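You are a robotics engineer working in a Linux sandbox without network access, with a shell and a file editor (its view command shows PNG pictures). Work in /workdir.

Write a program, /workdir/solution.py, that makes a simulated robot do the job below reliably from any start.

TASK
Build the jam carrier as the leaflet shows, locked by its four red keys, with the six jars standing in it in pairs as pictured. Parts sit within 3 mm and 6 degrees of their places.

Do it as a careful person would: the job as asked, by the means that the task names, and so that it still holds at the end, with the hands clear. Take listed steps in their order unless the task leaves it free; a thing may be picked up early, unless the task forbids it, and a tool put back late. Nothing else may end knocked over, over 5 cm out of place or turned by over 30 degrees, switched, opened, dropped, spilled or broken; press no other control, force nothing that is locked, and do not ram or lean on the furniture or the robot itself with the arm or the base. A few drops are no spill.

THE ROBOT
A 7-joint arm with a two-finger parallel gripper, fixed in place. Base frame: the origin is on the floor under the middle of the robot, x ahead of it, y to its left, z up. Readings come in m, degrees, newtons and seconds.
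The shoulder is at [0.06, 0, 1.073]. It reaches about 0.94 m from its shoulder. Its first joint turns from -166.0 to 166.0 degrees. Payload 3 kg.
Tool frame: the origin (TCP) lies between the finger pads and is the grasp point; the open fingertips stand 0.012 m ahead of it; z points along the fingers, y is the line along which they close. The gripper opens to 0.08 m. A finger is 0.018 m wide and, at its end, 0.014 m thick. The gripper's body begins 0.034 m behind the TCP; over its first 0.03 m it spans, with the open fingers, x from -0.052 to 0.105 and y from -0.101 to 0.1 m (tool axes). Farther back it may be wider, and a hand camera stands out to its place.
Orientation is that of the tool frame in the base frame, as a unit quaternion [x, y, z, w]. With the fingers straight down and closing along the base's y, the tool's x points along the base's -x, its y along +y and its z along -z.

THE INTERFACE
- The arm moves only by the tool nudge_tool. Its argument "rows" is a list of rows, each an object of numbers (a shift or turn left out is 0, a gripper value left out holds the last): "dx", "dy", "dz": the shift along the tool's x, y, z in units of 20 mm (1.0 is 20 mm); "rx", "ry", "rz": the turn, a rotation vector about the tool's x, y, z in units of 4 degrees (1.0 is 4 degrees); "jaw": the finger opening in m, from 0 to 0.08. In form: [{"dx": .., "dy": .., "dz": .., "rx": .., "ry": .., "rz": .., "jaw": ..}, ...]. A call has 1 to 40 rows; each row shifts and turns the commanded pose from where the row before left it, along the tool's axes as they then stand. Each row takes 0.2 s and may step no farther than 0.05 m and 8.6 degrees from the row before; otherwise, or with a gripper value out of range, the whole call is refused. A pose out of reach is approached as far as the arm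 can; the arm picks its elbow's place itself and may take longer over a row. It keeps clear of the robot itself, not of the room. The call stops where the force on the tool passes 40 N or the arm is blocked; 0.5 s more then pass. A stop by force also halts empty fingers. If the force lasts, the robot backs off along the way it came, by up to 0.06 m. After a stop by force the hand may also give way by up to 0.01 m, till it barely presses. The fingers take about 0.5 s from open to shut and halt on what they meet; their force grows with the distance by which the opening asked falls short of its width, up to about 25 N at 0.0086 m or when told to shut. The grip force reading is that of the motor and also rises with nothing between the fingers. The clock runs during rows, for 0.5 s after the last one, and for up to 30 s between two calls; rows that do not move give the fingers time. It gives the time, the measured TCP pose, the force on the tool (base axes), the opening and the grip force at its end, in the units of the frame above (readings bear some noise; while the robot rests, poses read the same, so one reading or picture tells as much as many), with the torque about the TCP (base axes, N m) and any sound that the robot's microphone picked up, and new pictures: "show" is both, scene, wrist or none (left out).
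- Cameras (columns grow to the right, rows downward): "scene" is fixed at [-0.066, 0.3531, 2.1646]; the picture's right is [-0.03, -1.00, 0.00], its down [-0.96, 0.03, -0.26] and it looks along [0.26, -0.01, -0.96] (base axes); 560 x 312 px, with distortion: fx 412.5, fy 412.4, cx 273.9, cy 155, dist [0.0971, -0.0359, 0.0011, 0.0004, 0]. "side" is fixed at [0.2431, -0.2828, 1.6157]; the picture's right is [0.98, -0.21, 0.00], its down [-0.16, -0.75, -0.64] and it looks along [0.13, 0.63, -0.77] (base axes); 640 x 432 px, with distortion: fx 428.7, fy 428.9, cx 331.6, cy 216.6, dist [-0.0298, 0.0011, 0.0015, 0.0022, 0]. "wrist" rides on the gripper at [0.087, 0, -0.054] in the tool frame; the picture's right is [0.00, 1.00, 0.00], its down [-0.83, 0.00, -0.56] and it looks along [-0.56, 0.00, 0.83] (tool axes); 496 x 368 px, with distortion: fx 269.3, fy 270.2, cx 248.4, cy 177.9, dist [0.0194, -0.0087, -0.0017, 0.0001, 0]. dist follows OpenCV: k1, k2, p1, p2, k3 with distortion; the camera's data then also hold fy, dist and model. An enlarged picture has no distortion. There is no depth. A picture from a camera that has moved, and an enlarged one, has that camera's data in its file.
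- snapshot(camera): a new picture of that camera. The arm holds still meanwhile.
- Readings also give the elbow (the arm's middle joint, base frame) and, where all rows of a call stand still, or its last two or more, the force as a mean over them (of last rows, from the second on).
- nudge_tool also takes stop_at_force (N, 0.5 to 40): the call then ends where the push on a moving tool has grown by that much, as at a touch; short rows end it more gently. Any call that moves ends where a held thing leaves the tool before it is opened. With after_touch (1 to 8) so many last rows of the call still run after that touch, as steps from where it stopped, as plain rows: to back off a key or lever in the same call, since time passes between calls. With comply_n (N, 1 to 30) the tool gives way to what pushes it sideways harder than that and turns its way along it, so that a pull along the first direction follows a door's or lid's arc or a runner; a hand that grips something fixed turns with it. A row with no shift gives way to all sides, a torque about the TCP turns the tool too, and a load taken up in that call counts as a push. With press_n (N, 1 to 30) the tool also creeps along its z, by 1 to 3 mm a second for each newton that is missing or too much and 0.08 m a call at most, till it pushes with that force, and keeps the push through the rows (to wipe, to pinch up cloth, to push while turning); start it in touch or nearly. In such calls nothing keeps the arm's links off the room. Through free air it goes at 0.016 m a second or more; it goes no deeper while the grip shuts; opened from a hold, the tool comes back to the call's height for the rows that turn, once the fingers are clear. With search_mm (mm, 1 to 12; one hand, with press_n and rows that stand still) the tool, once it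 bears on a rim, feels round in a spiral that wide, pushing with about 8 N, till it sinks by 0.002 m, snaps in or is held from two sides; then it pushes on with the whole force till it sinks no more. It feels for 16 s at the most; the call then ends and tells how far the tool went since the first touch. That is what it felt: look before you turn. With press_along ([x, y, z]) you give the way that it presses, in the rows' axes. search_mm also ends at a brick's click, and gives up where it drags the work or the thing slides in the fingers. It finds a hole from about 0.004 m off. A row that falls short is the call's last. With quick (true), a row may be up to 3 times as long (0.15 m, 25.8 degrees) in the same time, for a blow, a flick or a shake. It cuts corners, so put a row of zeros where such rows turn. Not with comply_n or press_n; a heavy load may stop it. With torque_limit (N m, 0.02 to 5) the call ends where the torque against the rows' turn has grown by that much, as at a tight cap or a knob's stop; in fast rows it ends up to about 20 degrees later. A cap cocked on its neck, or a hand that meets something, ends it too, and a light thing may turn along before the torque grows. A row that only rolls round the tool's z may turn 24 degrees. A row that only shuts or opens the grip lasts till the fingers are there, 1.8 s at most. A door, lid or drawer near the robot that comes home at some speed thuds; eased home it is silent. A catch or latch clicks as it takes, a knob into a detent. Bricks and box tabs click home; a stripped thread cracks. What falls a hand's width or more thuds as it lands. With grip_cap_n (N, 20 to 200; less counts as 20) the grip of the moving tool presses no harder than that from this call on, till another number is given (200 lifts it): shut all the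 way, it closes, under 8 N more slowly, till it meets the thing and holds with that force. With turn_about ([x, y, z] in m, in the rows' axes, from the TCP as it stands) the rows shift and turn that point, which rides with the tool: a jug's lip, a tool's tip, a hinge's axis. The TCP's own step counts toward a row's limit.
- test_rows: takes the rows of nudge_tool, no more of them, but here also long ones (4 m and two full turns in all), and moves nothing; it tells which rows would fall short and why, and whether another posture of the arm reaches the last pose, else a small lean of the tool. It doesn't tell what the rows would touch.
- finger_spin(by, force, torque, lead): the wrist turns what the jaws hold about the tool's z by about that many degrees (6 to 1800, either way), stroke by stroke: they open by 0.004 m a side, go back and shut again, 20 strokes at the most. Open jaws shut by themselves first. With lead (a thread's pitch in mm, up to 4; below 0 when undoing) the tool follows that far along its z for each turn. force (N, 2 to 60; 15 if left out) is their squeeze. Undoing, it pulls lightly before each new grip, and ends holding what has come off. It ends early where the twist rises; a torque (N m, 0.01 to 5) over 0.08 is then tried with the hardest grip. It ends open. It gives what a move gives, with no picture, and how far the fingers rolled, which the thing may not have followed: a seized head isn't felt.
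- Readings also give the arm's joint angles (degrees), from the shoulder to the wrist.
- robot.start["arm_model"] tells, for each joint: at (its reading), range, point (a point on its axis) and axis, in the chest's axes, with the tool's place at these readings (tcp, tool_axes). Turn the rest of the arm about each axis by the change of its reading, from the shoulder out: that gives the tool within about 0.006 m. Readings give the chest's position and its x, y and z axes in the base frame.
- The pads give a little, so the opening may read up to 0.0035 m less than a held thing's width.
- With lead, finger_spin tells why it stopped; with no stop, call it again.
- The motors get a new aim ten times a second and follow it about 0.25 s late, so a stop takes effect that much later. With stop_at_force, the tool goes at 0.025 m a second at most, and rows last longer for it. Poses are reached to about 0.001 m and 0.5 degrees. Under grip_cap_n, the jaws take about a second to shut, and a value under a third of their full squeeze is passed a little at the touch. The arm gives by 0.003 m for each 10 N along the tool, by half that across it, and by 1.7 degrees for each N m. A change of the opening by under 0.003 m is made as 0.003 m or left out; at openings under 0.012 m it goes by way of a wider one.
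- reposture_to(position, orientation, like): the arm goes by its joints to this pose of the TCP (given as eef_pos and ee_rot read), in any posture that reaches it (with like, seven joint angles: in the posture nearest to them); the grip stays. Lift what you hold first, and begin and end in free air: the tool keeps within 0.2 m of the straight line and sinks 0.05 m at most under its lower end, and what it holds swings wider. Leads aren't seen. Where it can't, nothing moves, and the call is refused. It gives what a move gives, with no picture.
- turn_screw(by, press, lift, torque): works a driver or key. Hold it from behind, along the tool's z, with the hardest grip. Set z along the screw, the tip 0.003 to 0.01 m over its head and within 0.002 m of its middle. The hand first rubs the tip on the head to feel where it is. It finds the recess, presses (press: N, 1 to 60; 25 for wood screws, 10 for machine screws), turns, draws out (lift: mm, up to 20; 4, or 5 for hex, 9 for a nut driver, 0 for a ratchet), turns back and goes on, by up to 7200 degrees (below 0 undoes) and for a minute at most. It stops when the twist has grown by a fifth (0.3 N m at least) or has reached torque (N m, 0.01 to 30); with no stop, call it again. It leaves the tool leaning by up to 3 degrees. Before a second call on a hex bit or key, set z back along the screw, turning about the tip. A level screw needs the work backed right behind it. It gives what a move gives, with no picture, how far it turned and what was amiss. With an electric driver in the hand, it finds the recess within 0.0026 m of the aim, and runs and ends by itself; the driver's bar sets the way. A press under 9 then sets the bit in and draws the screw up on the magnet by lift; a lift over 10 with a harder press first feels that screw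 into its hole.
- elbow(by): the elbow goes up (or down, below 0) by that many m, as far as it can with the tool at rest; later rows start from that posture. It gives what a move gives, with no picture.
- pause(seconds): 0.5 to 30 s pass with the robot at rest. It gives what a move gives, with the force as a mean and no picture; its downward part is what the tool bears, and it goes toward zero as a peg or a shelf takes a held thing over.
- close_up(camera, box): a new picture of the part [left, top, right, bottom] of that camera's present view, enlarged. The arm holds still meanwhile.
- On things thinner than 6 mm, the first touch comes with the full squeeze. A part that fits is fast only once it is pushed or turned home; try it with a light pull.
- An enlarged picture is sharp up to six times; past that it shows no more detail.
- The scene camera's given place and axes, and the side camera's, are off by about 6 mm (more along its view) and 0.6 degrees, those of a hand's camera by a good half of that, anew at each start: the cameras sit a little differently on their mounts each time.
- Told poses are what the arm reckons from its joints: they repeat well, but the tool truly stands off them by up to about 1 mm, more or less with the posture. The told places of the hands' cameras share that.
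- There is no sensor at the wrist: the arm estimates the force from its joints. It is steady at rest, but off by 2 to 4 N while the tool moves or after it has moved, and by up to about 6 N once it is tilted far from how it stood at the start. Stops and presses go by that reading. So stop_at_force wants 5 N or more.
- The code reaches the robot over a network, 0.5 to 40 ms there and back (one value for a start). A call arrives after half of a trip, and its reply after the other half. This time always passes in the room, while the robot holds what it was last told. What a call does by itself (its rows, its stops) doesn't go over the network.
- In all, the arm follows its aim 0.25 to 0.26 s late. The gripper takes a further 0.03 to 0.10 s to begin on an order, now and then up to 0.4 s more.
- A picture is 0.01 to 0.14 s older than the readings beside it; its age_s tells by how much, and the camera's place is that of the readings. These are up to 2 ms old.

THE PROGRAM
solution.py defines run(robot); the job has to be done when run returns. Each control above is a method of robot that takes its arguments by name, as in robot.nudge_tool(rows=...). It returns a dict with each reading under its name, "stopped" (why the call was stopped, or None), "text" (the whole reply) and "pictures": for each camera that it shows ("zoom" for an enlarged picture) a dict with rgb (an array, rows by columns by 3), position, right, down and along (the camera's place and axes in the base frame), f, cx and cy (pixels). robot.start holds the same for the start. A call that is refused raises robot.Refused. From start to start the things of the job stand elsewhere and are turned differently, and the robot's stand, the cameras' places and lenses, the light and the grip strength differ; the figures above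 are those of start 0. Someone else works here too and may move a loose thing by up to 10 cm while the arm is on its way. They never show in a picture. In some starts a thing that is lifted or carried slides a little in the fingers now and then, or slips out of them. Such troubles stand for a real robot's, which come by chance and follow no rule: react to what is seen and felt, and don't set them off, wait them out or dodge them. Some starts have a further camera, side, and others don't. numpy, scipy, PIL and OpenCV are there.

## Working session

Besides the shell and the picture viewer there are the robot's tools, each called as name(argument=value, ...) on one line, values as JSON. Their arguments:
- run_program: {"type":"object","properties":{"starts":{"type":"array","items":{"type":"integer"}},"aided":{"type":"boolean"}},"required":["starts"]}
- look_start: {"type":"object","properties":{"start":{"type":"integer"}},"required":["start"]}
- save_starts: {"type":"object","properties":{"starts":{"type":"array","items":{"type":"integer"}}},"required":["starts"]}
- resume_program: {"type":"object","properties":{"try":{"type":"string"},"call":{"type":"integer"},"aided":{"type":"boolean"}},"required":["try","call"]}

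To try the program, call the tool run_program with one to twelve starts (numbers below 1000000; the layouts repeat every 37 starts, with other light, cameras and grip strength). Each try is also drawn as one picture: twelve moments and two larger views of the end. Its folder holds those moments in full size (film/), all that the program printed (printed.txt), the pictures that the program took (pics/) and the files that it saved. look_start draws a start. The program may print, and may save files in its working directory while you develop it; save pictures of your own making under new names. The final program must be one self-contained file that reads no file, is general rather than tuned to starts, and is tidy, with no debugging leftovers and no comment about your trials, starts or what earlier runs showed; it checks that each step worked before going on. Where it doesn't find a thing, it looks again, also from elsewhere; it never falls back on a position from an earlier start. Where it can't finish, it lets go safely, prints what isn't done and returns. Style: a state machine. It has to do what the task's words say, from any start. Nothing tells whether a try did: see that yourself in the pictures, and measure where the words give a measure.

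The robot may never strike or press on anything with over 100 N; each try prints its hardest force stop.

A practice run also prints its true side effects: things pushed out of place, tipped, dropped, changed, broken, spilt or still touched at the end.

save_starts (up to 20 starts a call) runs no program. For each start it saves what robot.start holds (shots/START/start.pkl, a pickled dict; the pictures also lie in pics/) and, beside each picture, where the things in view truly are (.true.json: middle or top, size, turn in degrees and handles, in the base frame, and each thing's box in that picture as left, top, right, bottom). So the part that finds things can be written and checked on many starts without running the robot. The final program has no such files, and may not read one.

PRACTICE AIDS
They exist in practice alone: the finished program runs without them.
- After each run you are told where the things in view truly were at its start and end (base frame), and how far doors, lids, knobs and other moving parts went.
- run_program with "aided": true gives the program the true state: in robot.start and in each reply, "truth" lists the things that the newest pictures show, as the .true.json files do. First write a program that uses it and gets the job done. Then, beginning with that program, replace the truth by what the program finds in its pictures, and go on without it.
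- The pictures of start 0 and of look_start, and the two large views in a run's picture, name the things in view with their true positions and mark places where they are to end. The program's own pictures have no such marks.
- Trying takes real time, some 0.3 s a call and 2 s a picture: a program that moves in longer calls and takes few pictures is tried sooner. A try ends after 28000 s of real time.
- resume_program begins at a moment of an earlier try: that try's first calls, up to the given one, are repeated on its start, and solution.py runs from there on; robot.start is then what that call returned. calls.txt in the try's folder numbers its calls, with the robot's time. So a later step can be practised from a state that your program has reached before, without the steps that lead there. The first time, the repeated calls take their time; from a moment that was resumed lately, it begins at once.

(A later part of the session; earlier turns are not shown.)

```bash
cd /workdir && cat tools/brief.sh; for s in 17 12 2; do echo "=== $s"; grep -E "INJECT|TROUBLE|FOUND|move |STOP|REFUSED" runs/021_start$s/log.txt | cut -c1-200; done
```

```text
#!/bin/bash
# brief.sh RUNDIR : troubles, results, stops
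grep -E "TROUBLE|RESULT|STOP|REFUSED|SOUND|PRINT|expect|== choose" $1/log.txt | sed 's/ q \[.*//; s/the commanded pose.*//; s/the force on the tool/F/' | cut -c1-${2:-150}
=== 17
FOUND key [9, 10] (array([625.4, 284.4, 759.2]), 'up', array([0., 0., 1.]))
FOUND key [11, 12] (array([549.8, 216.5, 759.5]), 'up', array([-0., -0., 1.]))
FOUND key [13, 14] (array([452.3, 156.8, 759.9]), 'up', array([0., 0., 1.]))
FOUND key [15, 16] (array([658.5, 62.5, 759.3]), 'up', array([-0., 0., 1.]))
move grip True err [-0.9 -0.3 -0.4] ang 0.30 F [0.7 0.7 0.9] gap 59.0
move set_down True err [-0.2 -0.3 1.7] ang 0.22 F [0.4 1.4 2.2] gap 44.4
move grip True err [-0.3 0.1 0.8] ang 0.21 F [-0.7 1.1 -0.2] gap 62.4
move grip True err [-0.1 -0.3 0.5] ang 0.26 F [-0.1 -1. 0.] gap 24.3
INJECT end lowest 131 in carrier [-185.7 24.8 217.3] gap 0.0
TROUBLE let go on purpose call 88 pic 32
move back_off True err [-0.2 -0.3 0.2] ang 0.00 F [-0.7 -0. -1.6] gap 15.0
FOUND end [33, 34] (array([449.9, 647.3, 767.9]), 'up', array([-0.1, 1. , 0.2]))
FOUND end [35, 36] (array([449.9, 647.4, 768.4]), 'up', array([0.1, -1. , 0.2]))
move grip True err [0.8 0.3 0.5] ang 0.17 F [0.6 -2.1 1.3] gap 75.8
TROUBLE the fingers have not got the end call 108 pic 39
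move back_off True err [0.7 -1. -0.6] ang 0.00 F [-0.2 0.2 -1.4] gap 75.8
FOUND end [40, 41] (array([415.2, 689.6, 745.3]), 'up', array([-0., 1., -0.]))
FOUND end [42, 43] (array([413.7, 687.3, 758.5]), 'up', array([0. , 1. , 0.2]))
move grip True err [0.5 -0.2 0.1] ang 0.18 F [0.8 0.1 0.7] gap 67.8
TROUBLE the fingers have not got the end call 127 pic 46
move back_off True err [-0. -0. -0.3] ang 0.16 F [-0.2 0.1 -0.5] gap 67.8
FOUND end [47, 48] (array([399.5, 698.6, 756.4]), 'up', array([0. , 1. , 0.1]))
FOUND end [49, 50] (array([398.6, 697.9, 757.8]), 'up', array([-0. , 1. , 0.1]))
move grip True err [0.3 0. -0.2] ang 0.38 F [0.3 0.4 -0.1] gap 67.8
TROUBLE the fingers have not got the end call 147 pic 53
move back_off True err [-0.1 0. -0.3] ang 0.16 F [-0.3 0.3 -0.5] gap 67.8
FOUND end [54, 55] (array([399.6, 698.7, 744.9]), 'up', array([0., 1., -0.]))
FOUND end [56, 57] (array([399.4, 699.5, 745.]), 'up', array([0., 1., -0.]))
move grip True err [-0.4 0.5 -0.2] ang 0.10 F [-0. 1.6 -1.3] gap 75.8
STOP nudge_tool stopped in row 11: the held thing left the tool; the commanded pose is now the measured one | clock: 273.4 eef_pos: [0.3493, 0.6903, 0.9733] ee_rot: [0.98, -0.137, 0.143, -0.013] wrist
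move follow False err [-119. 250.1 -24.9] ang 106.38 F [-3.4 0.8 -0.1] gap 0.0
TROUBLE the arm was stopped on its way: stopped in row 11: the held thing left the tool; the commanded pose is now the measured one call 171 pic 61
move back_off True err [0.2 0.1 0.9] ang 0.00 F [-1.4 -1.1 -0.1] gap 66.8
FOUND end [62] None
FOUND end [62, 63, 64, 65, 66, 67] None
TROUBLE the end is not to be found call 187 pic 67
move back_off True err [0.1 -0.1 0.2] ang 0.21 F [-1.7 0.6 -1.5] gap 79.7
FOUND end [68, 69] None
FOUND end [68, 69, 70, 71, 72, 73, 74] None
TROUBLE the end is not to be found call 203 pic 74
move back_off True err [0.3 0.2 -0.] ang 0.16 F [-1. 1.1 -1.1] gap 79.7
FOUND end [75, 76] None
FOUND end [75, 76, 77, 78, 79, 80, 81] None
TROUBLE the end is not to be found call 219 pic 81
move back_off True err [-0. -0.6 1.1] ang 0.11 F [0.5 -0.9 0.1] gap 79.7
FOUND end [82] (array([392. , 688. , 763.4]), 'up', array([0.2, 1. , -0.1]))
FOUND end [83, 84] None
move back_off True err [0.1 -0.3 0.1] ang 0.19 F [-1.1 -0.4 -0.8] gap 79.7
=== 12
FOUND key [9, 10] (array([481.9, 329.8, 759.4]), 'up', array([0., -0., 1.]))
FOUND key [11, 12] (array([518.2, 166.8, 759.3]), 'up', array([0., -0., 1.]))
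FOUND key [13, 14] (array([594.9, 89.7, 758.5]), 'up', array([0., -0., 1.]))
FOUND key [15, 16] (array([628.7, 221.1, 758.7]), 'up', array([-0., 0., 1.]))
move grip True err [0.4 -0.5 -0.1] ang 0.36 F [-0.2 0.2 1.4] gap 58.9
move set_down True err [-0.9 -0.4 1.] ang 0.49 F [-0. -0.4 1.5] gap 44.5
move grip True err [-0.2 -0.4 -1.] ang 0.30 F [-1.8 -0.7 0.1] gap 59.3
move set_down True err [-0. 0.3 1.] ang 0.42 F [-2. 1. 1.5] gap 44.5
move grip True err [0.2 0.5 -0.4] ang 0.35 F [-0.1 -1.1 -0.4] gap 62.3
move grip True err [-0.5 0.4 0.6] ang 0.06 F [-0.8 0.4 -0.5] gap 23.9
INJECT end lowest 105 in carrier [240. -23.6 185.9] gap 0.0
TROUBLE let go on purpose call 104 pic 38
move back_off True err [-0.4 -0.1 0.9] ang 0.00 F [-0.1 -0.1 -1.6] gap 14.8
FOUND end [39, 40] (array([289.5, 686.3, 787.]), 'up', array([-0. , 1. , 0.2]))
FOUND end [41, 42] None
move grip True err [-0.2 -0.2 0.3] ang 0.17 F [0.5 1.3 0.6] gap 76.0
TROUBLE the fingers have not got the end call 124 pic 45
move back_off True err [-0.3 0.2 0.2] ang 0.14 F [-0.4 -0.6 -0.9] gap 76.0
FOUND end [46, 47] None
FOUND end [46, 47, 48, 49, 50, 51, 52] None
TROUBLE the end is not to be found call 141 pic 52
move back_off True err [0.1 -0.5 0.4] ang 0.16 F [-2.2 0. -1.7] gap 76.0
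FOUND end [53, 54] None
FOUND end [53, 54, 55, 56, 57, 58, 59] None
TROUBLE the end is not to be found call 157 pic 59
move back_off True err [-0.1 0.6 0.8] ang 0.20 F [-0.9 -1.1 -1.5] gap 76.0
FOUND end [60, 61] None
FOUND end [60, 61, 62, 63, 64, 65, 66] None
TROUBLE the end is not to be found call 173 pic 66
move back_off True err [-0.3 -0.6 1.] ang 0.16 F [-2. 0.1 -1.4] gap 76.0
FOUND end [67, 68] None
FOUND end [67, 68, 69, 70, 71, 72, 73] None
TROUBLE the end is not to be found call 190 pic 73
move back_off True err [-0.1 0.5 -0.4] ang 0.20 F [-0.2 -0.1 -2.4] gap 76.0
FOUND end [74, 75] None
FOUND end [74, 75, 76, 77, 78, 79, 80] None
TROUBLE the end is not to be found call 206 pic 80
move back_off True err [0.2 -0.6 0.5] ang 0.11 F [-1.5 0.9 -1.4] gap 76.0
FOUND end [81, 82] (array([308.2, 717.8, 782.8]), 'up', array([0. , -1. , 0.2]))
FOUND end [83, 84] (array([308.1, 717.5, 782.9]), 'up', array([0. , 1. , 0.2]))
TROUBLE the end is not where it was call 222 pic 87
move back_off True err [0. 0. -0.2] ang 0.15 F [-1.6 -0.7 -1.9] gap 24.7
FOUND end [88, 89] (array([303.8, 822.6, 827.6]), 'up', array([-0., -0., 1.]))
FOUND end [90, 91] (array([304. , 822.4, 827.5]), 'up', array([0., -0., 1.]))
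move back_off True err [-0.4 -0.9 0.8] ang 0.43 F [-0.5 0.1 -1.8] gap 80.2
=== 2
FOUND key [9, 10] (array([305.9, -487.4, 759.1]), 'up', array([0., 0., 1.]))
FOUND key [11, 12] (array([277.6, -383.9, 758.8]), 'up', array([-0., -0., 1.]))
FOUND key [13, 14] (array([73.4, -485.4, 759.]), 'up', array([0., -0., 1.]))
FOUND key [15, 16] (array([127.1, -574. , 748.7]), 'up', array([-0., 1., 0.]))
move grip True err [-0.1 0.7 -0.2] ang 0.19 F [-0.2 -0.2 1.8] gap 59.1
move set_down True err [-0.7 0.4 2.] ang 0.24 F [0.3 0.3 4.7] gap 44.6
move grip True err [-0.4 0. -0.8] ang 0.28 F [-0.9 1.3 0.7] gap 58.6
move set_down True err [0.1 0.6 1.8] ang 0.32 F [1.1 0.7 3.] gap 44.3
move grip True err [-0.1 0.6 0.1] ang 0.15 F [-0.9 1. 2.] gap 62.4
move grip True err [-0.3 -0.3 0.2] ang 0.17 F [1. 0.6 2.7] gap 23.8
move go True err [-0.3 -0.5 2.1] ang 0.31 F [1.1 1.9 4.8] gap 10.0 part-seat [-47.1 -1.3 1.1 -0.3 -0.1 -0.]
move slide True err [-0.5 -0.2 0.2] ang 0.27 F [-1. -1.2 2.7] gap 10.0 part-seat [-41. -0.7 1. -0.3 0. 0.1]
move slide True err [-0.4 -0.2 0.2] ang 0.19 F [-1.7 0.5 3.2] gap 10.0 part-seat [-24.7 -0. 1. -0.2 0.2 0.1]
move slide True err [-0.3 -0. -0.] ang 0.31 F [-3.1 -0.4 3.4] gap 10.0 part-seat [3.2 -0.5 1.5 -0.6 0.8 0.2]
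move grip True err [-0.4 0.1 -0.3] ang 0.26 F [0.7 -0.8 1.3] gap 23.5
INJECT end lowest 102 in carrier [202.6 -65.5 184.3] gap 0.0
TROUBLE let go on purpose call 139 pic 49
move back_off True err [-0.1 0.5 0.] ang 0.00 F [-0. -1. -1.1] gap 15.1
FOUND end [50, 51, 52] (array([693.5, -385.2, 787.6]), 'up', array([-0.4, -0.9, 0.2]))
FOUND end [53, 54] (array([694.1, -385.3, 787.1]), 'up', array([-0.4, -0.9, 0.2]))
TROUBLE no way is found to bring the end to its place call 153 pic 54
move back_off True err [0.5 0.1 0.] ang 0.11 F [0.5 0.6 -0.8] gap 79.9
FOUND end [55, 56] (array([693.6, -385.1, 787.7]), 'up', array([-0.4, -0.9, 0.2]))
FOUND end [57, 58] (array([695.9, -385.8, 785.3]), 'up', array([-0.4, -0.9, 0.2]))
TROUBLE no way is found to bring the end to its place call 163 pic 58
move back_off True err [0.3 -0.8 0.3] ang 0.16 F [0.7 0.7 0.] gap 79.9
FOUND end [59, 60] (array([694.4, -385.5, 786.7]), 'up', array([-0.4, -0.9, 0.2]))
FOUND end [61, 62] (array([694.4, -384.9, 787.1]), 'up', array([-0.4, -0.9, 0.2]))
TROUBLE no way is found to bring the end to its place call 173 pic 62
move back_off True err [-0. -0.6 0.6] ang 0.25 F [1.2 1.5 -1.8] gap 79.9
FOUND end [63, 64] None
FOUND end [63, 64, 65, 66, 67, 68, 69] None
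TROUBLE the end is not to be found call 189 pic 69
move back_off True err [0.3 0.1 0.4] ang 0.23 F [0.6 -0.3 -1.3] gap 79.9
FOUND end [70, 71] (array([693.7, -384.9, 787.6]), 'up', array([-0.4, -0.9, 0.2]))
FOUND end [72, 73] (array([694.2, -384.8, 787.7]), 'up', array([-0.4, -0.9, 0.2]))
TROUBLE no way is found to bring the end to its place call 199 pic 73
move back_off True err [-0.3 0.5 -0.1] ang 0.34 F [0.4 0.2 -1.9] gap 79.9
FOUND end [74, 75] None
FOUND end [74, 75, 76, 77, 78, 79, 80] None
TROUBLE the end is not to be found call 215 pic 80
move back_off True err [0.7 -0.4 0.5] ang 0.11 F [0.5 -0.1 -0.5] gap 79.9
FOUND end [81, 82] None
FOUND end [81, 82, 83, 84, 85, 86, 87] None
TROUBLE the end is not to be found call 231 pic 87
move back_off True err [0.1 -0. -0.] ang 0.24 F [-0.2 -0.9 -1.2] gap 79.9
FOUND end [88, 89] (array([693.5, -384.9, 787.9]), 'up', array([-0.4, -0.9, 0.2]))
FOUND end [90, 91] (array([693.7, -384.7, 787.3]), 'up', array([-0.4, -0.9, 0.2]))
move back_off True err [0.5 -0.6 -0.4] ang 0.20 F [0.2 0.1 -0.1] gap 79.9
```

```bash
cd /workdir && for s in 4 5 13 19; do echo "=== $s"; grep -E "INJECT|TROUBLE|FOUND|move |STOP|REFUSED" runs/021_start$s/log.txt | cut -c1-170; done
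```

```text
=== 4
FOUND key [9, 10] (array([466.8, 244.9, 758.6]), 'up', array([0., 0., 1.]))
FOUND key [11, 12] (array([507.9, 111.4, 760.]), 'up', array([-0., 0., 1.]))
FOUND key [13, 14] (array([686.4, 106.1, 759.4]), 'up', array([-0., -0., 1.]))
FOUND key [15, 16] (array([514.5, 72. , 759.3]), 'up', array([0., 0., -1.]))
move grip True err [0.3 -0.4 -0.3] ang 0.33 F [-0.8 0.6 1.8] gap 58.9
move set_down True err [-0.5 0.3 1.8] ang 0.28 F [-0.4 0.1 3.] gap 44.3
move grip True err [0.1 -0.2 0.] ang 0.12 F [-0.3 -0.7 2.1] gap 59.5
move set_down True err [-0.2 -0.3 1.8] ang 0.18 F [-0.9 0.2 3.3] gap 44.3
move grip True err [0.1 0.1 -0.4] ang 0.19 F [0.5 0.9 0.6] gap 59.2
move set_down True err [-0.1 -0.1 1.6] ang 0.35 F [0.5 -0.6 2.4] gap 44.3
move grip True err [0.1 -0.5 -0.3] ang 0.29 F [-1.8 0.2 0.7] gap 59.2
move set_down True err [0.1 -1.6 1.9] ang 0.41 F [-2.7 -0.9 -0.4] gap 44.6
move grip True err [0.6 -0.8 -0.8] ang 0.13 F [-1.3 0.7 1.4] gap 61.4
move grip True err [-0. -0.4 0.4] ang 0.32 F [0. -1.5 0.9] gap 23.9
move go True err [-0.4 -0.7 2.2] ang 0.14 F [-0.5 1.1 7.6] gap 9.6 part-seat [-47.4 -0.3 1.2 0.1 0. -0.1]
move slide True err [0.1 -0. 0.2] ang 0.23 F [-2.3 0.4 1.6] gap 9.9 part-seat [-40.2 -0.3 1. -0. -0.1 0.2]
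move slide True err [0.1 -0.5 0.] ang 0.23 F [-2.2 -1.8 1.6] gap 9.9 part-seat [-24.2 -0.2 0.8 0.1 0. 0.2]
move slide True err [0.4 -0.6 0.3] ang 0.37 F [-3.1 0.1 2.7] gap 9.9 part-seat [3.7 -1.1 1.4 0. 0.9 0.2]
move grip True err [-0.2 0.3 0.1] ang 0.26 F [-2.8 -0.3 -0.1] gap 23.9
move go True err [0.6 -0.3 2.1] ang 0.15 F [-2.1 -0.7 4.] gap 9.9 part-seat [47.7 -0.7 1.1 -0.1 -0. -0.1]
move slide True err [1. 0.2 0.3] ang 0.26 F [0.3 -1.3 0.5] gap 9.9 part-seat [41. 0.2 1.3 -0.2 -0. -0.3]
move slide True err [0.5 0.5 0.6] ang 0.26 F [0.9 0.8 0.7] gap 9.9 part-seat [24.5 0.5 1.6 -0.2 -0. -0.3]
move slide True err [0.8 -0.4 0.4] ang 0.24 F [-0.7 0.9 0.2] gap 9.9 part-seat [-2.6 -0.5 1.1 -0.2 -0.6 -0.1]
move grip True err [0.4 -0.4 -0.1] ang 0.25 F [1.1 -1.2 0.4] gap 29.8
move set_down True err [-0.4 -1. 1.8] ang 0.20 F [-2.8 -1.2 5.] gap 15.5
move grip True err [-0.4 -0.6 -0.2] ang 0.11 F [-1.2 0.4 -0.4] gap 29.5
move set_down True err [0.5 0.4 1.7] ang 0.16 F [0.1 1.4 4.5] gap 15.2
move grip True err [-0.7 -0.3 0.] ang 0.37 F [-3. -2.6 -1.1] gap 30.1
move set_down True err [0.2 -0.1 1.3] ang 0.16 F [-0.5 0.3 5.5] gap 15.2
move grip True err [-0. -0.1 -0.1] ang 0.30 F [-2.8 -2.2 0.2] gap 30.1
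move set_down True err [-0.2 -0.4 0.9] ang 0.21 F [-0.6 0.1 5.3] gap 14.9
move grip True err [-0.1 -0.1 0.4] ang 0.35 F [-0.8 -2.1 1.9] gap 29.8
move go True err [-0.7 -0.3 0.] ang 0.16 F [-3.8 1.2 -0.3] gap 15.2 part-seat [2.4 -0.4 22.5 -0.1 -2.1 0.]
move go True err [-0.5 -0.4 0.5] ang 0.23 F [-2.7 0.3 0.9] gap 15.2 part-seat [2.6 -0.4 21.6 -0. -2.2 0.]
move go True err [-0.6 -0.6 1.3] ang 0.26 F [-3.1 -0.2 5.3] gap 15.2 part-seat [4.1 -0.7 17.9 -0.2 -2.2 -0.]
move push True err [0.1 -0.2 0.4] ang 0.13 F [-1.5 1. 1.5] gap 15.2 part-seat [4.6 -0.2 4.4 -0. -0. 0.1]
move grip True err [-0.8 -0.5 0.4] ang 0.22 F [-1.7 -1. 0.9] gap 30.1
move set_down True err [0.3 -0.7 2.4] ang 0.36 F [-2.5 0.3 3.9] gap 15.5
move grip True err [0.1 -0.1 -0.2] ang 0.51 F [-2.9 -1.2 1.8] gap 30.4
move go True err [0.8 0.5 0.2] ang 0.20 F [-1.5 -1.1 -1.2] gap 15.2 part-seat [-2.2 0.5 22.7 -0.1 2. -0.2]
move go True err [0.3 0.1 -0.5] ang 0.20 F [-0.3 -2.4 0.1] gap 15.2 part-seat [-2.6 0. 20.5 -0.1 2. -0.2]
move go True err [0. -0.2 0.2] ang 0.26 F [-2.6 -1.5 0.] gap 15.2 part-seat [-4.4 -0.3 16.7 -0.1 2. -0.2]
move push True err [0.1 0.3 -0.1] ang 0.24 F [-1.4 -2. -1.5] gap 15.2 part-seat [-4.5 0.3 3.9 -0.1 0.2 0.1]
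move grip True err [0.6 -0.9 0.2] ang 0.22 F [-1.9 -1.3 2.6] gap 21.7
move go True err [-0.7 -0.5 0.2] ang 0.34 F [-2. -1.6 0.3] gap 8.1 part-seat [-0.9 -0.4 24. 0.2 0.3 0.]
move go True err [0.1 -0.3 0.2] ang 0.33 F [-0.3 -0.6 2.3] gap 8.1 part-seat [0.1 -0.2 18.7 0.3 -0.1 -0.1]
move push True err [0.2 -0.5 2.6] ang 0.25 F [-1.7 -0.4 5.8] gap 8.1 part-seat [0.3 -0.4 2.7 0.2 -0.1 0.]
TROUBLE the side does not go in call 387 pic 124
move back_off True err [-0.2 0.2 -0.] ang 0.20 F [-0.6 -1.1 -1.9] gap 8.1 part-seat [-0. 0.5 27.9 0.2 -0. -0.1]
move go True err [-0.5 -0.2 -0.4] ang 0.34 F [-1.3 0.1 0.6] gap 8.1 part-seat [-0.6 0.1 23.6 0.3 0.1 0.2]
move go True err [-0.4 -0.5 0.1] ang 0.39 F [-1.6 -0.6 1.4] gap 8.1 part-seat [-0.5 -0.2 18.6 0.3 0.1 0.3]
STOP nudge_tool stopped in row 7: the force on the tool changed by as much as was asked; the commanded pose now lies on the row's line, as far along as the tool got | clo
move push False err [-0.6 -0.4 3.2] ang 0.39 F [-1.6 0.1 3.4] gap 8.1 part-seat [-0.7 -0.1 3.2 0.3 0.1 0.3]
move grip True err [-0.1 -0.1 -0.6] ang 0.20 F [-0. -1.3 1.7] gap 22.0
move go True err [-0.5 0. -0.2] ang 0.39 F [-1.3 -1.5 0.2] gap 8.1 part-seat [-0.3 -0.1 23.6 -0.1 -0.4 0.]
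move go True err [-0.3 -0.6 0.] ang 0.39 F [-0.8 -1.6 0.5] gap 8.1 part-seat [-0. -0.7 18.3 -0.1 -0.4 0.]
move push True err [-0. -0.1 1.9] ang 0.31 F [-1.7 -1.4 3.6] gap 8.1 part-seat [0.2 -0.1 1.8 -0. -0.3 0.]
TROUBLE the side does not go in call 436 pic 140
move back_off True err [-0.4 0.2 0.5] ang 0.11 F [0.9 0.7 -0.9] gap 8.1 part-seat [-0.4 -0.2 27.5 -0.2 -0.3 -0.1]
move go True err [-0.4 0.1 0.2] ang 0.19 F [0.3 -0.3 1.1] gap 8.1 part-seat [-0.3 -0. 24.1 -0.1 -0.1 0.]
move go True err [0.1 0.3 0.5] ang 0.19 F [-0.1 -2.6 0.3] gap 8.1 part-seat [0.1 0.2 18.9 -0.1 -0.1 0.]
move push True err [0.4 -0.3 3.] ang 0.19 F [-0.2 -0.1 4.1] gap 8.1 part-seat [0.4 -0.4 2.9 -0.1 -0.1 0.]
TROUBLE the side does not go in call 449 pic 145
move back_off True err [-0.1 0.5 0.1] ang 0.00 F [-0.8 -1.4 -0.5] gap 8.1 part-seat [-0.2 -0.1 27.4 -0.2 -0.1 -0.1]
move go True err [-0.1 0. 0.] ang 0.17 F [-2.1 -1.2 0.9] gap 8.1 part-seat [-0. -0. 24. -0.1 -0. -0.1]
move go True err [0.6 -0.2 0.2] ang 0.17 F [-2.1 -0.9 0.3] gap 8.1 part-seat [0.6 -0.2 18.7 -0.1 -0. -0.1]
move push True err [0.5 0.1 3.2] ang 0.17 F [-0.1 1.2 5.] gap 8.1 part-seat [0.5 0. 3.2 -0.1 -0. -0.1]
TROUBLE the side does not go in call 462 pic 150
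move back_off True err [-0.3 -0.1 -0.1] ang 0.00 F [-0.6 -1.6 -0.1] gap 8.1 part-seat [0.2 -0.2 27.8 -0.1 -0. -0.2]
move go True err [0.2 -0.9 0.9] ang 0.20 F [-1. -2.1 2.] gap 8.1
move go True err [1. 0.3 -0.3] ang 0.27 F [-0.6 -0.1 0.1] gap 8.1
STOP nudge_tool stopped in row 5: the force on the tool changed by as much as was asked; the commanded pose now lies on the row's line, as far along as the tool got | clo
move push False err [-0.2 -0.7 4.7] ang 0.20 F [-2.2 -0.1 2.1] gap 8.1
TROUBLE the side does not go in call 475 pic 154
move back_off True err [-0.2 -0.5 -0.2] ang 0.00 F [0.2 -1.1 -1.9] gap 8.1
move go True err [-0.1 -0.5 0.2] ang 0.25 F [-1.7 -1.1 1.3] gap 8.1
move go True err [-0.4 -0.5 -0.6] ang 0.24 F [-2.3 -0.6 1.2] gap 8.1
STOP nudge_tool stopped in row 5: the force on the tool changed by as much as was asked; the commanded pose now lies on the row's line, as far along as the tool got | clo
move push False err [-0. -0.6 5.] ang 0.24 F [0.1 -0.7 1.4] gap 8.1
move grip True err [0.5 -0.8 0.2] ang 0.34 F [-0.2 0.4 1.1] gap 22.0
move go True err [0.9 0.1 0.2] ang 0.28 F [-0.3 -1.3 2.1] gap 8.1 part-seat [0.8 -0.1 24.3 -0.2 0.2 0.1]
move go True err [0.5 0.6 0.8] ang 0.28 F [-0.5 -2.2 -0.1] gap 8.1 part-seat [0.4 0.5 19.4 -0.2 0.2 0.1]
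move push True err [0.1 0. 2.8] ang 0.28 F [-1.1 0.4 2.4] gap 8.1 part-seat [0.1 -0.2 2.8 -0.2 0. 0.2]
TROUBLE the tomato jar is not where it was call 530 pic 172
move back_off True err [0. 0.3 0.2] ang 0.19 F [-0.2 -0.4 -0.9] gap 18.3
FOUND tomato jar [173, 174, 175] (array([325.5, 442. , 776.]), 'up', array([0., 0., 1.]))
FOUND tomato jar [176, 177] (array([324.8, 441.6, 776.8]), 'up', array([-0., -0., 1.]))
move grip True err [0.4 0. 0.1] ang 0.30 F [-0.5 -0.1 3.9] gap 18.0
INJECT long divider lowest 196 in carrier [308.1 227.7 217.5] gap 0.0
TROUBLE let go on purpose call 560 pic 181
move back_off True err [-0.4 0.3 0.1] ang 0.11 F [-0.3 -3.3 -0.6] gap 9.9
FOUND long divider [182, 183] (array([265. , 537. , 763.4]), 'up', array([-0., 1., 0.]))
FOUND long divider [184, 185] (array([265.2, 537.5, 763.2]), 'up', array([-0., 1., -0.]))
TROUBLE no way is found to bring the long divider to its place call 575 pic 185
move back_off True err [-0.2 -0.4 0.2] ang 0.28 F [-0.1 0.5 -1.6] gap 80.0
FOUND long divider [186, 187, 188] (array([265. , 535.9, 764.9]), 'up', array([-0., 1., -0.]))
FOUND long divider [189, 190] (array([265.3, 537.6, 763.1]), 'up', array([-0., 1., 0.]))
TROUBLE no way is found to bring the long divider to its place call 587 pic 190
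move back_off True err [0.1 0.3 0.4] ang 0.25 F [-0.5 -1.5 1.1] gap 80.0
FOUND long divider [191, 192, 193] (array([265.5, 536.6, 764.]), 'up', array([0., -1., -0.]))
FOUND long divider [194, 195] (array([265.4, 537.6, 763.4]), 'up', array([0., 1., -0.]))
TROUBLE no way is found to bring the long divider to its place call 599 pic 195
move back_off True err [0.3 0.1 0.3] ang 0.34 F [-0.9 1.3 0.1] gap 80.0
FOUND long divider [196, 197, 198] (array([265.4, 537.5, 762.6]), 'up', array([0., -1., -0.]))
FOUND long divider [199, 200] (array([265.1, 537.4, 764.1]), 'up', array([0., 1., -0.]))
move grip True err [0.3 0.6 -0.3] ang 0.42 F [-1.9 -2.5 0.] gap 56.1
move go True err [0.1 -0.2 -0.6] ang 0.20 F [-1.6 -0.7 -0.4] gap 40.9
move go True err [0.3 -0.2 5.1] ang 0.41 F [-1.2 -0.4 12.8] gap 40.9
STOP nudge_tool stopped in row 4: the force on the tool changed by as much as was asked; the commanded pose now lies on the row's line, as far along as the tool got | clo
move push False err [0.1 -0.2 16.7] ang 0.53 F [1.3 -1.7 -0.6] gap 40.9
TROUBLE the long divider does not go in call 633 pic 208
move back_off True err [0. 1. -0.4] ang 0.44 F [-0.5 -0.3 0.8] gap 40.9
move go True err [-0. -0. 0.2] ang 0.10 F [-1.7 -1.4 -0.1] gap 40.9
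move go True err [0.3 0.5 3.3] ang 0.36 F [-1.3 -1. 8.6] gap 40.9
STOP nudge_tool stopped in row 3: the force on the tool changed by as much as was asked; the commanded pose now lies on the row's line, as far along as the tool got | clo
move push False err [0.4 0.4 15.3] ang 0.34 F [0.8 -1.5 -1.] gap 40.9
TROUBLE the long divider does not go in call 646 pic 212
move back_off True err [-0.3 0. -0.2] ang 0.62 F [-0.1 -0.4 -0.2] gap 40.9
move go True err [0.4 -0.1 0.6] ang 0.35 F [0.1 -1.2 0.4] gap 40.9
move go True err [0.5 0.6 4.4] ang 0.35 F [-0.6 -0.3 8.3] gap 40.9
STOP nudge_tool stopped in row 3: the force on the tool changed by as much as was asked; the commanded pose now lies on the row's line, as far along as the tool got | clo
move push False err [0.4 0.5 16.8] ang 0.35 F [-1. -1.3 -0.4] gap 40.9
TROUBLE the long divider does not go in call 660 pic 217
move back_off True err [-0.4 -0.2 -0.1] ang 0.40 F [-1. -1.2 0.3] gap 40.9
move go True err [-0.5 -0.3 -0.2] ang 0.28 F [0.4 -1.6 1.4] gap 40.9
move go True err [0. -0. -0.8] ang 0.39 F [-1.7 0.1 -0.1] gap 40.9
move push True err [0.5 -0.7 2.8] ang 0.14 F [-1.6 -1.4 7.4] gap 40.9
move back_off True err [0.2 0.1 -0.5] ang 0.15 F [0.8 -1.7 -1.3] gap 51.8
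=== 5
FOUND key [9, 10] (array([496.1, 306. , 759.7]), 'up', array([-0., 0., 1.]))
FOUND key [11, 12] (array([390.7, 266.3, 759.6]), 'up', array([-0., -0., 1.]))
FOUND key [13, 14] (array([555.7, 263.5, 759.8]), 'up', array([-0., 0., 1.]))
FOUND key [15, 16] (array([565. , 89.2, 763.3]), 'up', array([0. , -0.1, 1.]))
move grip True err [0.2 -0.4 -0.] ang 0.35 F [-0.1 0.1 2.6] gap 58.9
move set_down True err [0.4 0. 1.2] ang 0.35 F [-1.1 -0. 2.8] gap 44.1
move grip True err [-0.1 -0.2 -0.6] ang 0.27 F [0.1 0.1 1.9] gap 62.0
move grip True err [-0.2 0.5 -0.7] ang 0.19 F [-0.4 0.2 0.8] gap 23.8
INJECT end lowest 45 in carrier [-294.8 68.6 124.9] gap 0.0
TROUBLE let go on purpose call 81 pic 31
move back_off True err [-0.1 0.3 -0.3] ang 0.00 F [0.3 0.2 0.9] gap 14.8
FOUND end [32, 33] (array([253.2, 721.7, 827.8]), 'up', array([0., -0., 1.]))
FOUND end [34, 35] (array([253.1, 722.5, 827.7]), 'up', array([-0., -0., 1.]))
move grip True err [-0.3 0.1 -0.2] ang 0.25 F [1.1 0.9 1.6] gap 24.2
move go True err [0.2 0. 1.7] ang 0.26 F [0.3 0.8 4.1] gap 10.1 part-seat [-46.9 0.2 0.7 0.1 0. -0.2]
move slide True err [-0.6 0.3 0.4] ang 0.25 F [-0.5 -0.1 1.3] gap 10.1 part-seat [-41. 0.2 0.6 -0.1 0.2 -0.2]
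move slide True err [-0.1 0.7 0.2] ang 0.25 F [-1.3 -1.1 4.2] gap 10.1 part-seat [-24.2 1.1 0.4 0. 0.3 -0.2]
move slide True err [-0.1 0. 0.] ang 0.44 F [-2.4 -1. 7.] gap 10.1 part-seat [3. 0.2 0.1 0.1 1.2 -0.2]
move grip True err [0.1 0.3 -0.6] ang 0.23 F [0.6 0.8 2.] gap 24.2
move go True err [0.5 -0.6 1.2] ang 0.23 F [-0.6 -0.2 6.2] gap 10.1 part-seat [47. -0.4 0.2 0. 0.2 0.1]
move slide True err [0.6 -0.8 0.5] ang 0.26 F [0.3 -0.1 4.1] gap 10.1 part-seat [40.8 -0.5 1.1 -0.1 -0. 0.2]
move slide True err [0.4 -0.4 0.4] ang 0.27 F [1.3 -1.2 3.5] gap 10.1 part-seat [24.8 -0.3 1. -0.1 -0.2 0.2]
move slide True err [0.6 -0.6 0.5] ang 0.26 F [2. -1.4 5.2] gap 10.1 part-seat [-2.7 -0.7 1.1 0.2 -0.9 0.1]
move grip True err [0.2 0.3 -0.2] ang 0.23 F [1.4 0.2 1.5] gap 30.0
move go True err [-0. -0.3 1.] ang 0.16 F [0.7 0.1 -0.1] gap 14.8 part-seat [3.1 -0.2 23.6 0.1 -2.1 0.]
move go True err [-0.4 0.1 -0.5] ang 0.29 F [0.7 0.1 0.5] gap 14.8 part-seat [2.8 0.2 20.6 0.1 -2.3 0.1]
move go True err [0.2 -0.3 0.5] ang 0.25 F [0.4 0.3 0.1] gap 14.8 part-seat [4.8 -0.2 17.1 0.2 -2.1 0.2]
move push True err [-0.3 -0.1 0.7] ang 0.38 F [0.9 0.8 0.4] gap 14.8 part-seat [4.4 0. 4.8 0.1 -0.3 0.1]
move grip True err [0.6 0.2 -0.1] ang 0.22 F [-1.1 0.2 3.1] gap 29.6
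move go True err [0.9 -0.4 -0.1] ang 0.16 F [1.3 0.9 2.8] gap 14.8 part-seat [-2.1 -0.5 22.4 -0.1 2. 0.1]
move go True err [1. -0.5 0.5] ang 0.16 F [0.5 0.9 3.1] gap 14.8 part-seat [-2. -0.6 21.5 -0.1 2. 0.1]
move go True err [0.5 -0.8 0.] ang 0.21 F [1.3 1. 1.8] gap 14.8 part-seat [-4.1 -0.9 16.5 -0.1 2.1 0.1]
move push True err [0.1 -0.2 0.5] ang 0.31 F [-0.2 -0. 2.5] gap 14.8 part-seat [-4.5 -0.2 4.5 0. 0.1 0.3]
move grip True err [0.6 0.1 0.6] ang 0.17 F [-0.6 0.2 0.2] gap 22.2
INJECT side lowest 162 in carrier [-94.7 74.2 185.8] gap 0.0
TROUBLE let go on purpose call 239 pic 79
move back_off True err [-0.1 -0.2 -0.6] ang 0.00 F [0.5 1. 0.7] gap 12.9
FOUND side [80, 81] (array([394.8, 632.4, 763.1]), 'up', array([0., 0., 1.]))
FOUND side [82, 83] (array([394.7, 632.4, 763.6]), 'up', array([-0., -0., 1.]))
move grip True err [0.9 0.5 -0.6] ang 0.43 F [1.2 -0.3 1.9] gap 22.2
move go True err [-0.2 0.2 -0.5] ang 0.11 F [0.9 1.1 -0.3] gap 8.2 part-seat [-0.3 0.1 23.5 -0.1 0.1 -0.1]
move go True err [0.2 0.5 0.3] ang 0.19 F [-0.6 0.7 -0.6] gap 8.2 part-seat [0.2 0.6 18.8 -0. -0. 0.2]
move push True err [0.2 0.6 -0.1] ang 0.19 F [0.7 -0.2 1.5] gap 8.2 part-seat [0.2 0.7 -0.1 -0. -0. 0.2]
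TROUBLE no way is found to bring the side to its place call 281 pic 94
move back_off True err [0.1 0.6 -0.2] ang 0.00 F [-0.7 0.1 0.1] gap 80.0
FOUND side [95, 96] (array([394.8, 632. , 763.5]), 'up', array([0., -0., 1.]))
FOUND side [97, 98] (array([394.5, 632.3, 763.2]), 'up', array([-0., -0., 1.]))
TROUBLE no way is found to bring the side to its place call 291 pic 98
move back_off True err [-0.1 0.7 0.2] ang 0.28 F [0.7 1.2 -0.3] gap 80.0
FOUND side [99, 100] (array([395. , 632.4, 762.9]), 'up', array([-0., 0., 1.]))
FOUND side [101, 102] (array([394.9, 632.7, 762.4]), 'up', array([-0., 0., 1.]))
TROUBLE no way is found to bring the side to its place call 301 pic 102
move back_off True err [-0.3 0.1 -0.2] ang 0.23 F [0.4 1.4 -0.2] gap 80.0
FOUND side [103, 104] (array([395.2, 632.5, 762.6]), 'up', array([0., 0., 1.]))
FOUND side [105, 106] (array([394.5, 632.5, 763.]), 'up', array([0., 0., 1.]))
TROUBLE no way is found to bring the side to its place call 311 pic 106
move back_off True err [0.1 -0. 0.2] ang 0.27 F [0.5 1.3 -1.] gap 80.0
FOUND side [107, 108] (array([394.9, 632.3, 762.8]), 'up', array([0., 0., 1.]))
FOUND side [109, 110] (array([394.4, 632.2, 764.4]), 'up', array([0., -0., 1.]))
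TROUBLE no way is found to bring the side to its place call 321 pic 110
move back_off True err [-0.5 -0.5 0.1] ang 0.11 F [-0.1 0.7 -0.8] gap 80.0
FOUND side [111, 112] (array([395. , 632.2, 763.1]), 'up', array([0., -0., 1.]))
FOUND side [113, 114] (array([394.7, 632.2, 764.5]), 'up', array([0., 0., 1.]))
TROUBLE no way is found to bring the side to its place call 331 pic 114
move back_off True err [-0.1 -0.1 -0.2] ang 0.34 F [0.1 0.7 0.3] gap 80.0
FOUND side [115, 116] (array([394.2, 632.6, 762.1]), 'up', array([0., 0., 1.]))
FOUND side [117, 118] (array([394.6, 632.4, 764.3]), 'up', array([-0., 0., 1.]))
TROUBLE no way is found to bring the side to its place call 341 pic 118
move back_off True err [0.3 -0.4 0.1] ang 0.30 F [-0. 1.3 -0.4] gap 80.0
FOUND side [119, 120] (array([395. , 632.3, 762.8]), 'up', array([0., 0., 1.]))
FOUND side [121, 122] (array([394.9, 632.6, 763.4]), 'up', array([0., 0., 1.]))
TROUBLE no way is found to bring the side to its place call 351 pic 122
move back_off True err [-0.5 0.4 -0.1] ang 0.11 F [-0. 1.7 -0.4] gap 80.0
FOUND side [123, 124] (array([395.1, 632.4, 762.9]), 'up', array([-0., 0., 1.]))
FOUND side [125, 126] (array([394.5, 632.5, 763.4]), 'up', array([0., 0., 1.]))
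move back_off True err [0.1 0.2 0.4] ang 0.09 F [-0.1 0. 0.6] gap 80.0
=== 13
FOUND key [9, 10] (array([551.3, 238.4, 759.3]), 'up', array([0., -0., 1.]))
FOUND key [11, 12] (array([500.4, 219.1, 759.8]), 'up', array([-0., 0., 1.]))
FOUND key [13, 14] (array([682.4, 47.2, 763.]), 'up', array([0., -0., 1.]))
move grip True err [0.4 -0.5 0.] ang 0.27 F [1.2 -1.7 1.2] gap 59.0
move set_down True err [-0.2 -0.5 1.] ang 0.12 F [1.5 0.6 2.3] gap 44.7
move grip True err [0.3 -1. 0.2] ang 0.29 F [1.4 -0.8 1.7] gap 58.8
move set_down True err [0.1 -0.4 0.9] ang 0.32 F [2.1 0.9 0.4] gap 44.5
move grip True err [0.6 -0.3 -0.3] ang 0.19 F [0.9 -0.3 0.3] gap 62.4
move grip True err [-1. -0.2 0.3] ang 0.16 F [1.5 -0.8 -0.] gap 23.9
INJECT end lowest 197 in carrier [-125. -7.9 277.4] gap 0.0
TROUBLE let go on purpose call 99 pic 36
move back_off True err [0. -0.2 0.3] ang 0.00 F [0.4 -1.2 1.4] gap 15.0
FOUND end [37, 38] (array([533.1, 428. , 770.3]), 'up', array([-0., 1., 0.]))
FOUND end [39, 40] None
move grip True err [-0.2 0.1 0.] ang 0.20 F [0.4 -0.9 2.4] gap 67.9
TROUBLE the fingers have not got the end call 119 pic 43
move back_off True err [0.2 -0.2 -0.] ang 0.00 F [0.7 -2.3 2.] gap 68.0
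FOUND end [44, 45, 46] None
FOUND end [44, 45, 46, 47, 48, 49, 50, 51] None
TROUBLE the end is not to be found call 139 pic 51
move back_off True err [0.5 0.5 0.6] ang 0.21 F [-0.5 -1.9 0.4] gap 80.0
FOUND end [52, 53, 54] None
FOUND end [52, 53, 54, 55, 56, 57, 58, 59] None
TROUBLE the end is not to be found call 157 pic 59
move back_off True err [-0.2 -0.8 -0.4] ang 0.16 F [-0.1 -1.2 0.9] gap 80.0
FOUND end [60, 61, 62] None
FOUND end [60, 61, 62, 63, 64, 65, 66, 67] None
TROUBLE the end is not to be found call 175 pic 67
move back_off True err [0.2 -0.3 -0.2] ang 0.16 F [-1.4 -2.2 1.7] gap 80.0
FOUND end [68, 69, 70] (array([565.4, 421.4, 774.5]), 'up', array([-0. , 1. , 0.1]))
FOUND end [71, 72] None
STOP nudge_tool stopped in row 5: the force on the tool changed by as much as was asked; the commanded pose now lies on the row's line, as far along as the tool got | clo
move grip False err [0.8 -0.2 6.3] ang 0.31 F [-0.5 -1.7 4.] gap 76.0
TROUBLE the fingers met something on their way to the end call 195 pic 75
move back_off True err [-0.2 0.2 -0.8] ang 0.28 F [1. -2.6 2.2] gap 76.0
FOUND end [76, 77, 78] (array([564.9, 422. , 768.6]), 'up', array([0., 1., 0.]))
FOUND end [79, 80] (array([565.4, 421.6, 769.1]), 'up', array([-0., -1., -0.]))
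move grip True err [0.3 -0.3 -0.] ang 0.08 F [0.3 -2. 2.6] gap 68.0
TROUBLE the fingers have not got the end call 216 pic 83
move back_off True err [-0.1 0.2 -0.6] ang 0.00 F [0.1 -2. 1.7] gap 67.9
FOUND end [84, 85, 86] (array([617.7, 421.3, 746.]), 'up', array([0., 1., -0.]))
FOUND end [87, 88] None
move grip True err [-0.5 -0.8 -0.2] ang 0.27 F [0.9 -1.3 1.8] gap 23.7
STOP nudge_tool stopped in row 8: the force on the tool passed its limit at 41 N (the readings are from after the stop); the commanded pose is now the measured one | cloc
move go False err [-1.7 -3.8 17.] ang 1.47 F [-2.4 -1.3 3.3] gap 10.0 part-seat [-51.9 -6.1 16.1 -0.9 1.2 -0.2]
TROUBLE the hand did not get through: stopped in row 8: the force on the tool passed its limit at 41 N (the readings are from after the stop); the commanded p call 249 pi
move back_off True err [0.6 0.7 -1.2] ang 0.50 F [0.8 -0.6 0.9] gap 10.0 part-seat [-50. -5.1 39.9 -0.7 0.7 -0.]
move set_down True err [0.5 -0.3 1.] ang 0.42 F [0.5 -1.5 1.4] gap 10.0
move back_off True err [-0.7 -0.4 -0.5] ang 0.00 F [-0. -1. 1.3] gap 20.0
=== 19
FOUND key [9, 10] (array([430.9, 226.6, 759.5]), 'up', array([-0., -0., 1.]))
FOUND key [11, 12] (array([631.3, 166.9, 759.6]), 'up', array([0., -0., 1.]))
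FOUND key [13, 14] (array([656.8, 83.5, 759.5]), 'up', array([-0., 0., 1.]))
move grip True err [-0.3 0.2 -0.1] ang 0.28 F [-0.9 -0.5 1.9] gap 59.0
move set_down True err [-0.1 -0.3 1.1] ang 0.30 F [-1.9 -0.8 2.9] gap 44.3
move grip True err [-0.2 0.1 -0.5] ang 0.12 F [-0. -0.5 1.8] gap 62.3
move grip True err [-0.1 -0.5 -0.] ang 0.26 F [0.1 -1.2 2.3] gap 24.0
INJECT end lowest 92 in carrier [-226.2 23.8 173.9] gap 0.0
TROUBLE let go on purpose call 85 pic 30
move back_off True err [0.3 0.1 0.2] ang 0.00 F [1.5 -0.5 0.] gap 15.0
FOUND end [31, 32, 33] None
FOUND end [31, 32, 33, 34, 35, 36, 37, 38] (array([283. , 601. , 770.3]), 'up', array([-0. , 1. , 0.3]))
FOUND end [39, 40] None
move grip True err [0.2 0.1 0.] ang 0.26 F [-1.3 0.7 1.8] gap 24.4
TROUBLE the carrier is not where it was call 127 pic 45
move back_off True err [-0.4 -0. -0.8] ang 0.00 F [-0.2 0.8 2.3] gap 10.0 part-seat [-46.9 -0.2 123.8 -0. 0.2 0.]
FOUND floor [46, 47, 48] (array([519.6, 499.7, 758.4]), 'up', array([-0., 0., 1.]))
TROUBLE the carrier is not where it was call 140 pic 50
move back_off True err [0.4 -0.7 0.5] ang 0.20 F [0.6 -1.2 -0.6] gap 10.0 part-seat [-46.7 -0.9 126.5 -0.3 -0.1 -0.1]
STOP nudge_tool stopped in row 6: the force on the tool changed by as much as was asked; the commanded pose now lies on the row's line, as far along as the tool got | clo
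move set_down False err [-0.2 -0.1 2.8] ang 0.21 F [0.7 -0.8 2.6] gap 10.0
move grip True err [0.1 0.2 0.2] ang 0.22 F [0.5 -0.9 1.6] gap 24.0
move go True err [-0.3 0.1 1.7] ang 0.23 F [0.9 -1.9 4.6] gap 10.0 part-seat [-47.3 0.3 0.7 0.1 -0. -0.2]
move slide True err [-0.2 0.3 0.2] ang 0.23 F [-0.9 -0.6 2.3] gap 10.0 part-seat [-40.5 0.4 0.5 0.3 0. 0.2]
move slide True err [-0.5 0.6 0.2] ang 0.23 F [0.3 -1.5 1.3] gap 10.0 part-seat [-24.2 0.5 0.5 0.3 -0.1 0.2]
move slide True err [0.3 -0.4 0.4] ang 0.32 F [-0. -2.1 1.9] gap 10.0 part-seat [3.6 -0.3 0.5 0.1 0.3 0.2]
TROUBLE no way is found to bring the end to its place call 185 pic 63
move back_off True err [0.7 -0.1 0.7] ang 0.16 F [0.3 -1.1 -0.3] gap 80.0
FOUND floor [64, 65, 66] (array([522.5, 498.1, 758.9]), 'up', array([0., 0., 1.]))
FOUND end [67, 68, 69] None
FOUND end [67, 68, 69, 70, 71, 72, 73, 74] (array([281.5, 602.1, 746.3]), 'up', array([-0., 1., -0.]))
FOUND end [75, 76] None
TROUBLE no way is found to bring the end to its place call 213 pic 76
move back_off True err [0.1 -0.2 -0.5] ang 0.30 F [1.4 -1.2 1.7] gap 80.0
FOUND end [77, 78, 79] None
FOUND end [77, 78, 79, 80, 81, 82, 83, 84] (array([280.1, 603.2, 746.7]), 'up', array([-0., 1., -0.]))
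FOUND end [85, 86] None
TROUBLE no way is found to bring the end to its place call 235 pic 86
move back_off True err [-0.4 -0.1 0.2] ang 0.16 F [1.5 0.1 0.8] gap 80.0
FOUND end [87, 88, 89] (array([283.4, 601.6, 745.8]), 'up', array([-0., 1., -0.]))
FOUND end [90, 91] None
TROUBLE no way is found to bring the end to its place call 247 pic 91
move back_off True err [-0.5 -0.1 -0.4] ang 0.16 F [1.1 -0.5 1.] gap 80.0
FOUND end [92, 93, 94] None
FOUND end [92, 93, 94, 95, 96, 97, 98, 99] (array([280.7, 604. , 745.8]), 'up', array([0., 1., -0.]))
FOUND end [100, 101] None
TROUBLE no way is found to bring the end to its place call 270 pic 101
move back_off True err [-0.6 -0.5 -0.2] ang 0.11 F [1.1 0.4 2.6] gap 80.0
FOUND end [102, 103, 104] None
FOUND end [102, 103, 104, 105, 106, 107, 108, 109] (array([280.2, 603.3, 746.6]), 'up', array([-0., 1., -0.]))
FOUND end [110, 111] None
TROUBLE no way is found to bring the end to its place call 293 pic 111
move back_off True err [-0.5 -0.2 -0.5] ang 0.00 F [1.1 -0.7 2.2] gap 80.0
FOUND end [112, 113, 114] (array([283.2, 601.2, 745.8]), 'up', array([-0., 1., -0.]))
FOUND end [115, 116] None
TROUBLE no way is found to bring the end to its place call 305 pic 116
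move back_off True err [-0.3 -0.2 -0.2] ang 0.28 F [1.9 0.9 1.4] gap 80.0
FOUND end [117, 118, 119] None
FOUND end [117, 118, 119, 120, 121, 122, 123, 124] (array([280.9, 603.2, 746.6]), 'up', array([-0., 1., -0.]))
FOUND end [125, 126] None
TROUBLE no way is found to bring the end to its place call 327 pic 126
move back_off True err [-0.6 0. 0.1] ang 0.09 F [1.4 -0.5 1.8] gap 80.0
FOUND end [127, 128, 129] None
FOUND end [127, 128, 129, 130, 131, 132, 133, 134] (array([284.6, 601.6, 776.]), 'up', array([0.1, -0.9, 0.3]))
FOUND end [135, 136] (array([288.3, 605.3, 788.4]), 'up', array([-0.1, 0.9, 0.5]))
move back_off True err [-0.3 -0.3 -0.1] ang 0.00 F [1.6 -0.4 0.9] gap 80.0
```

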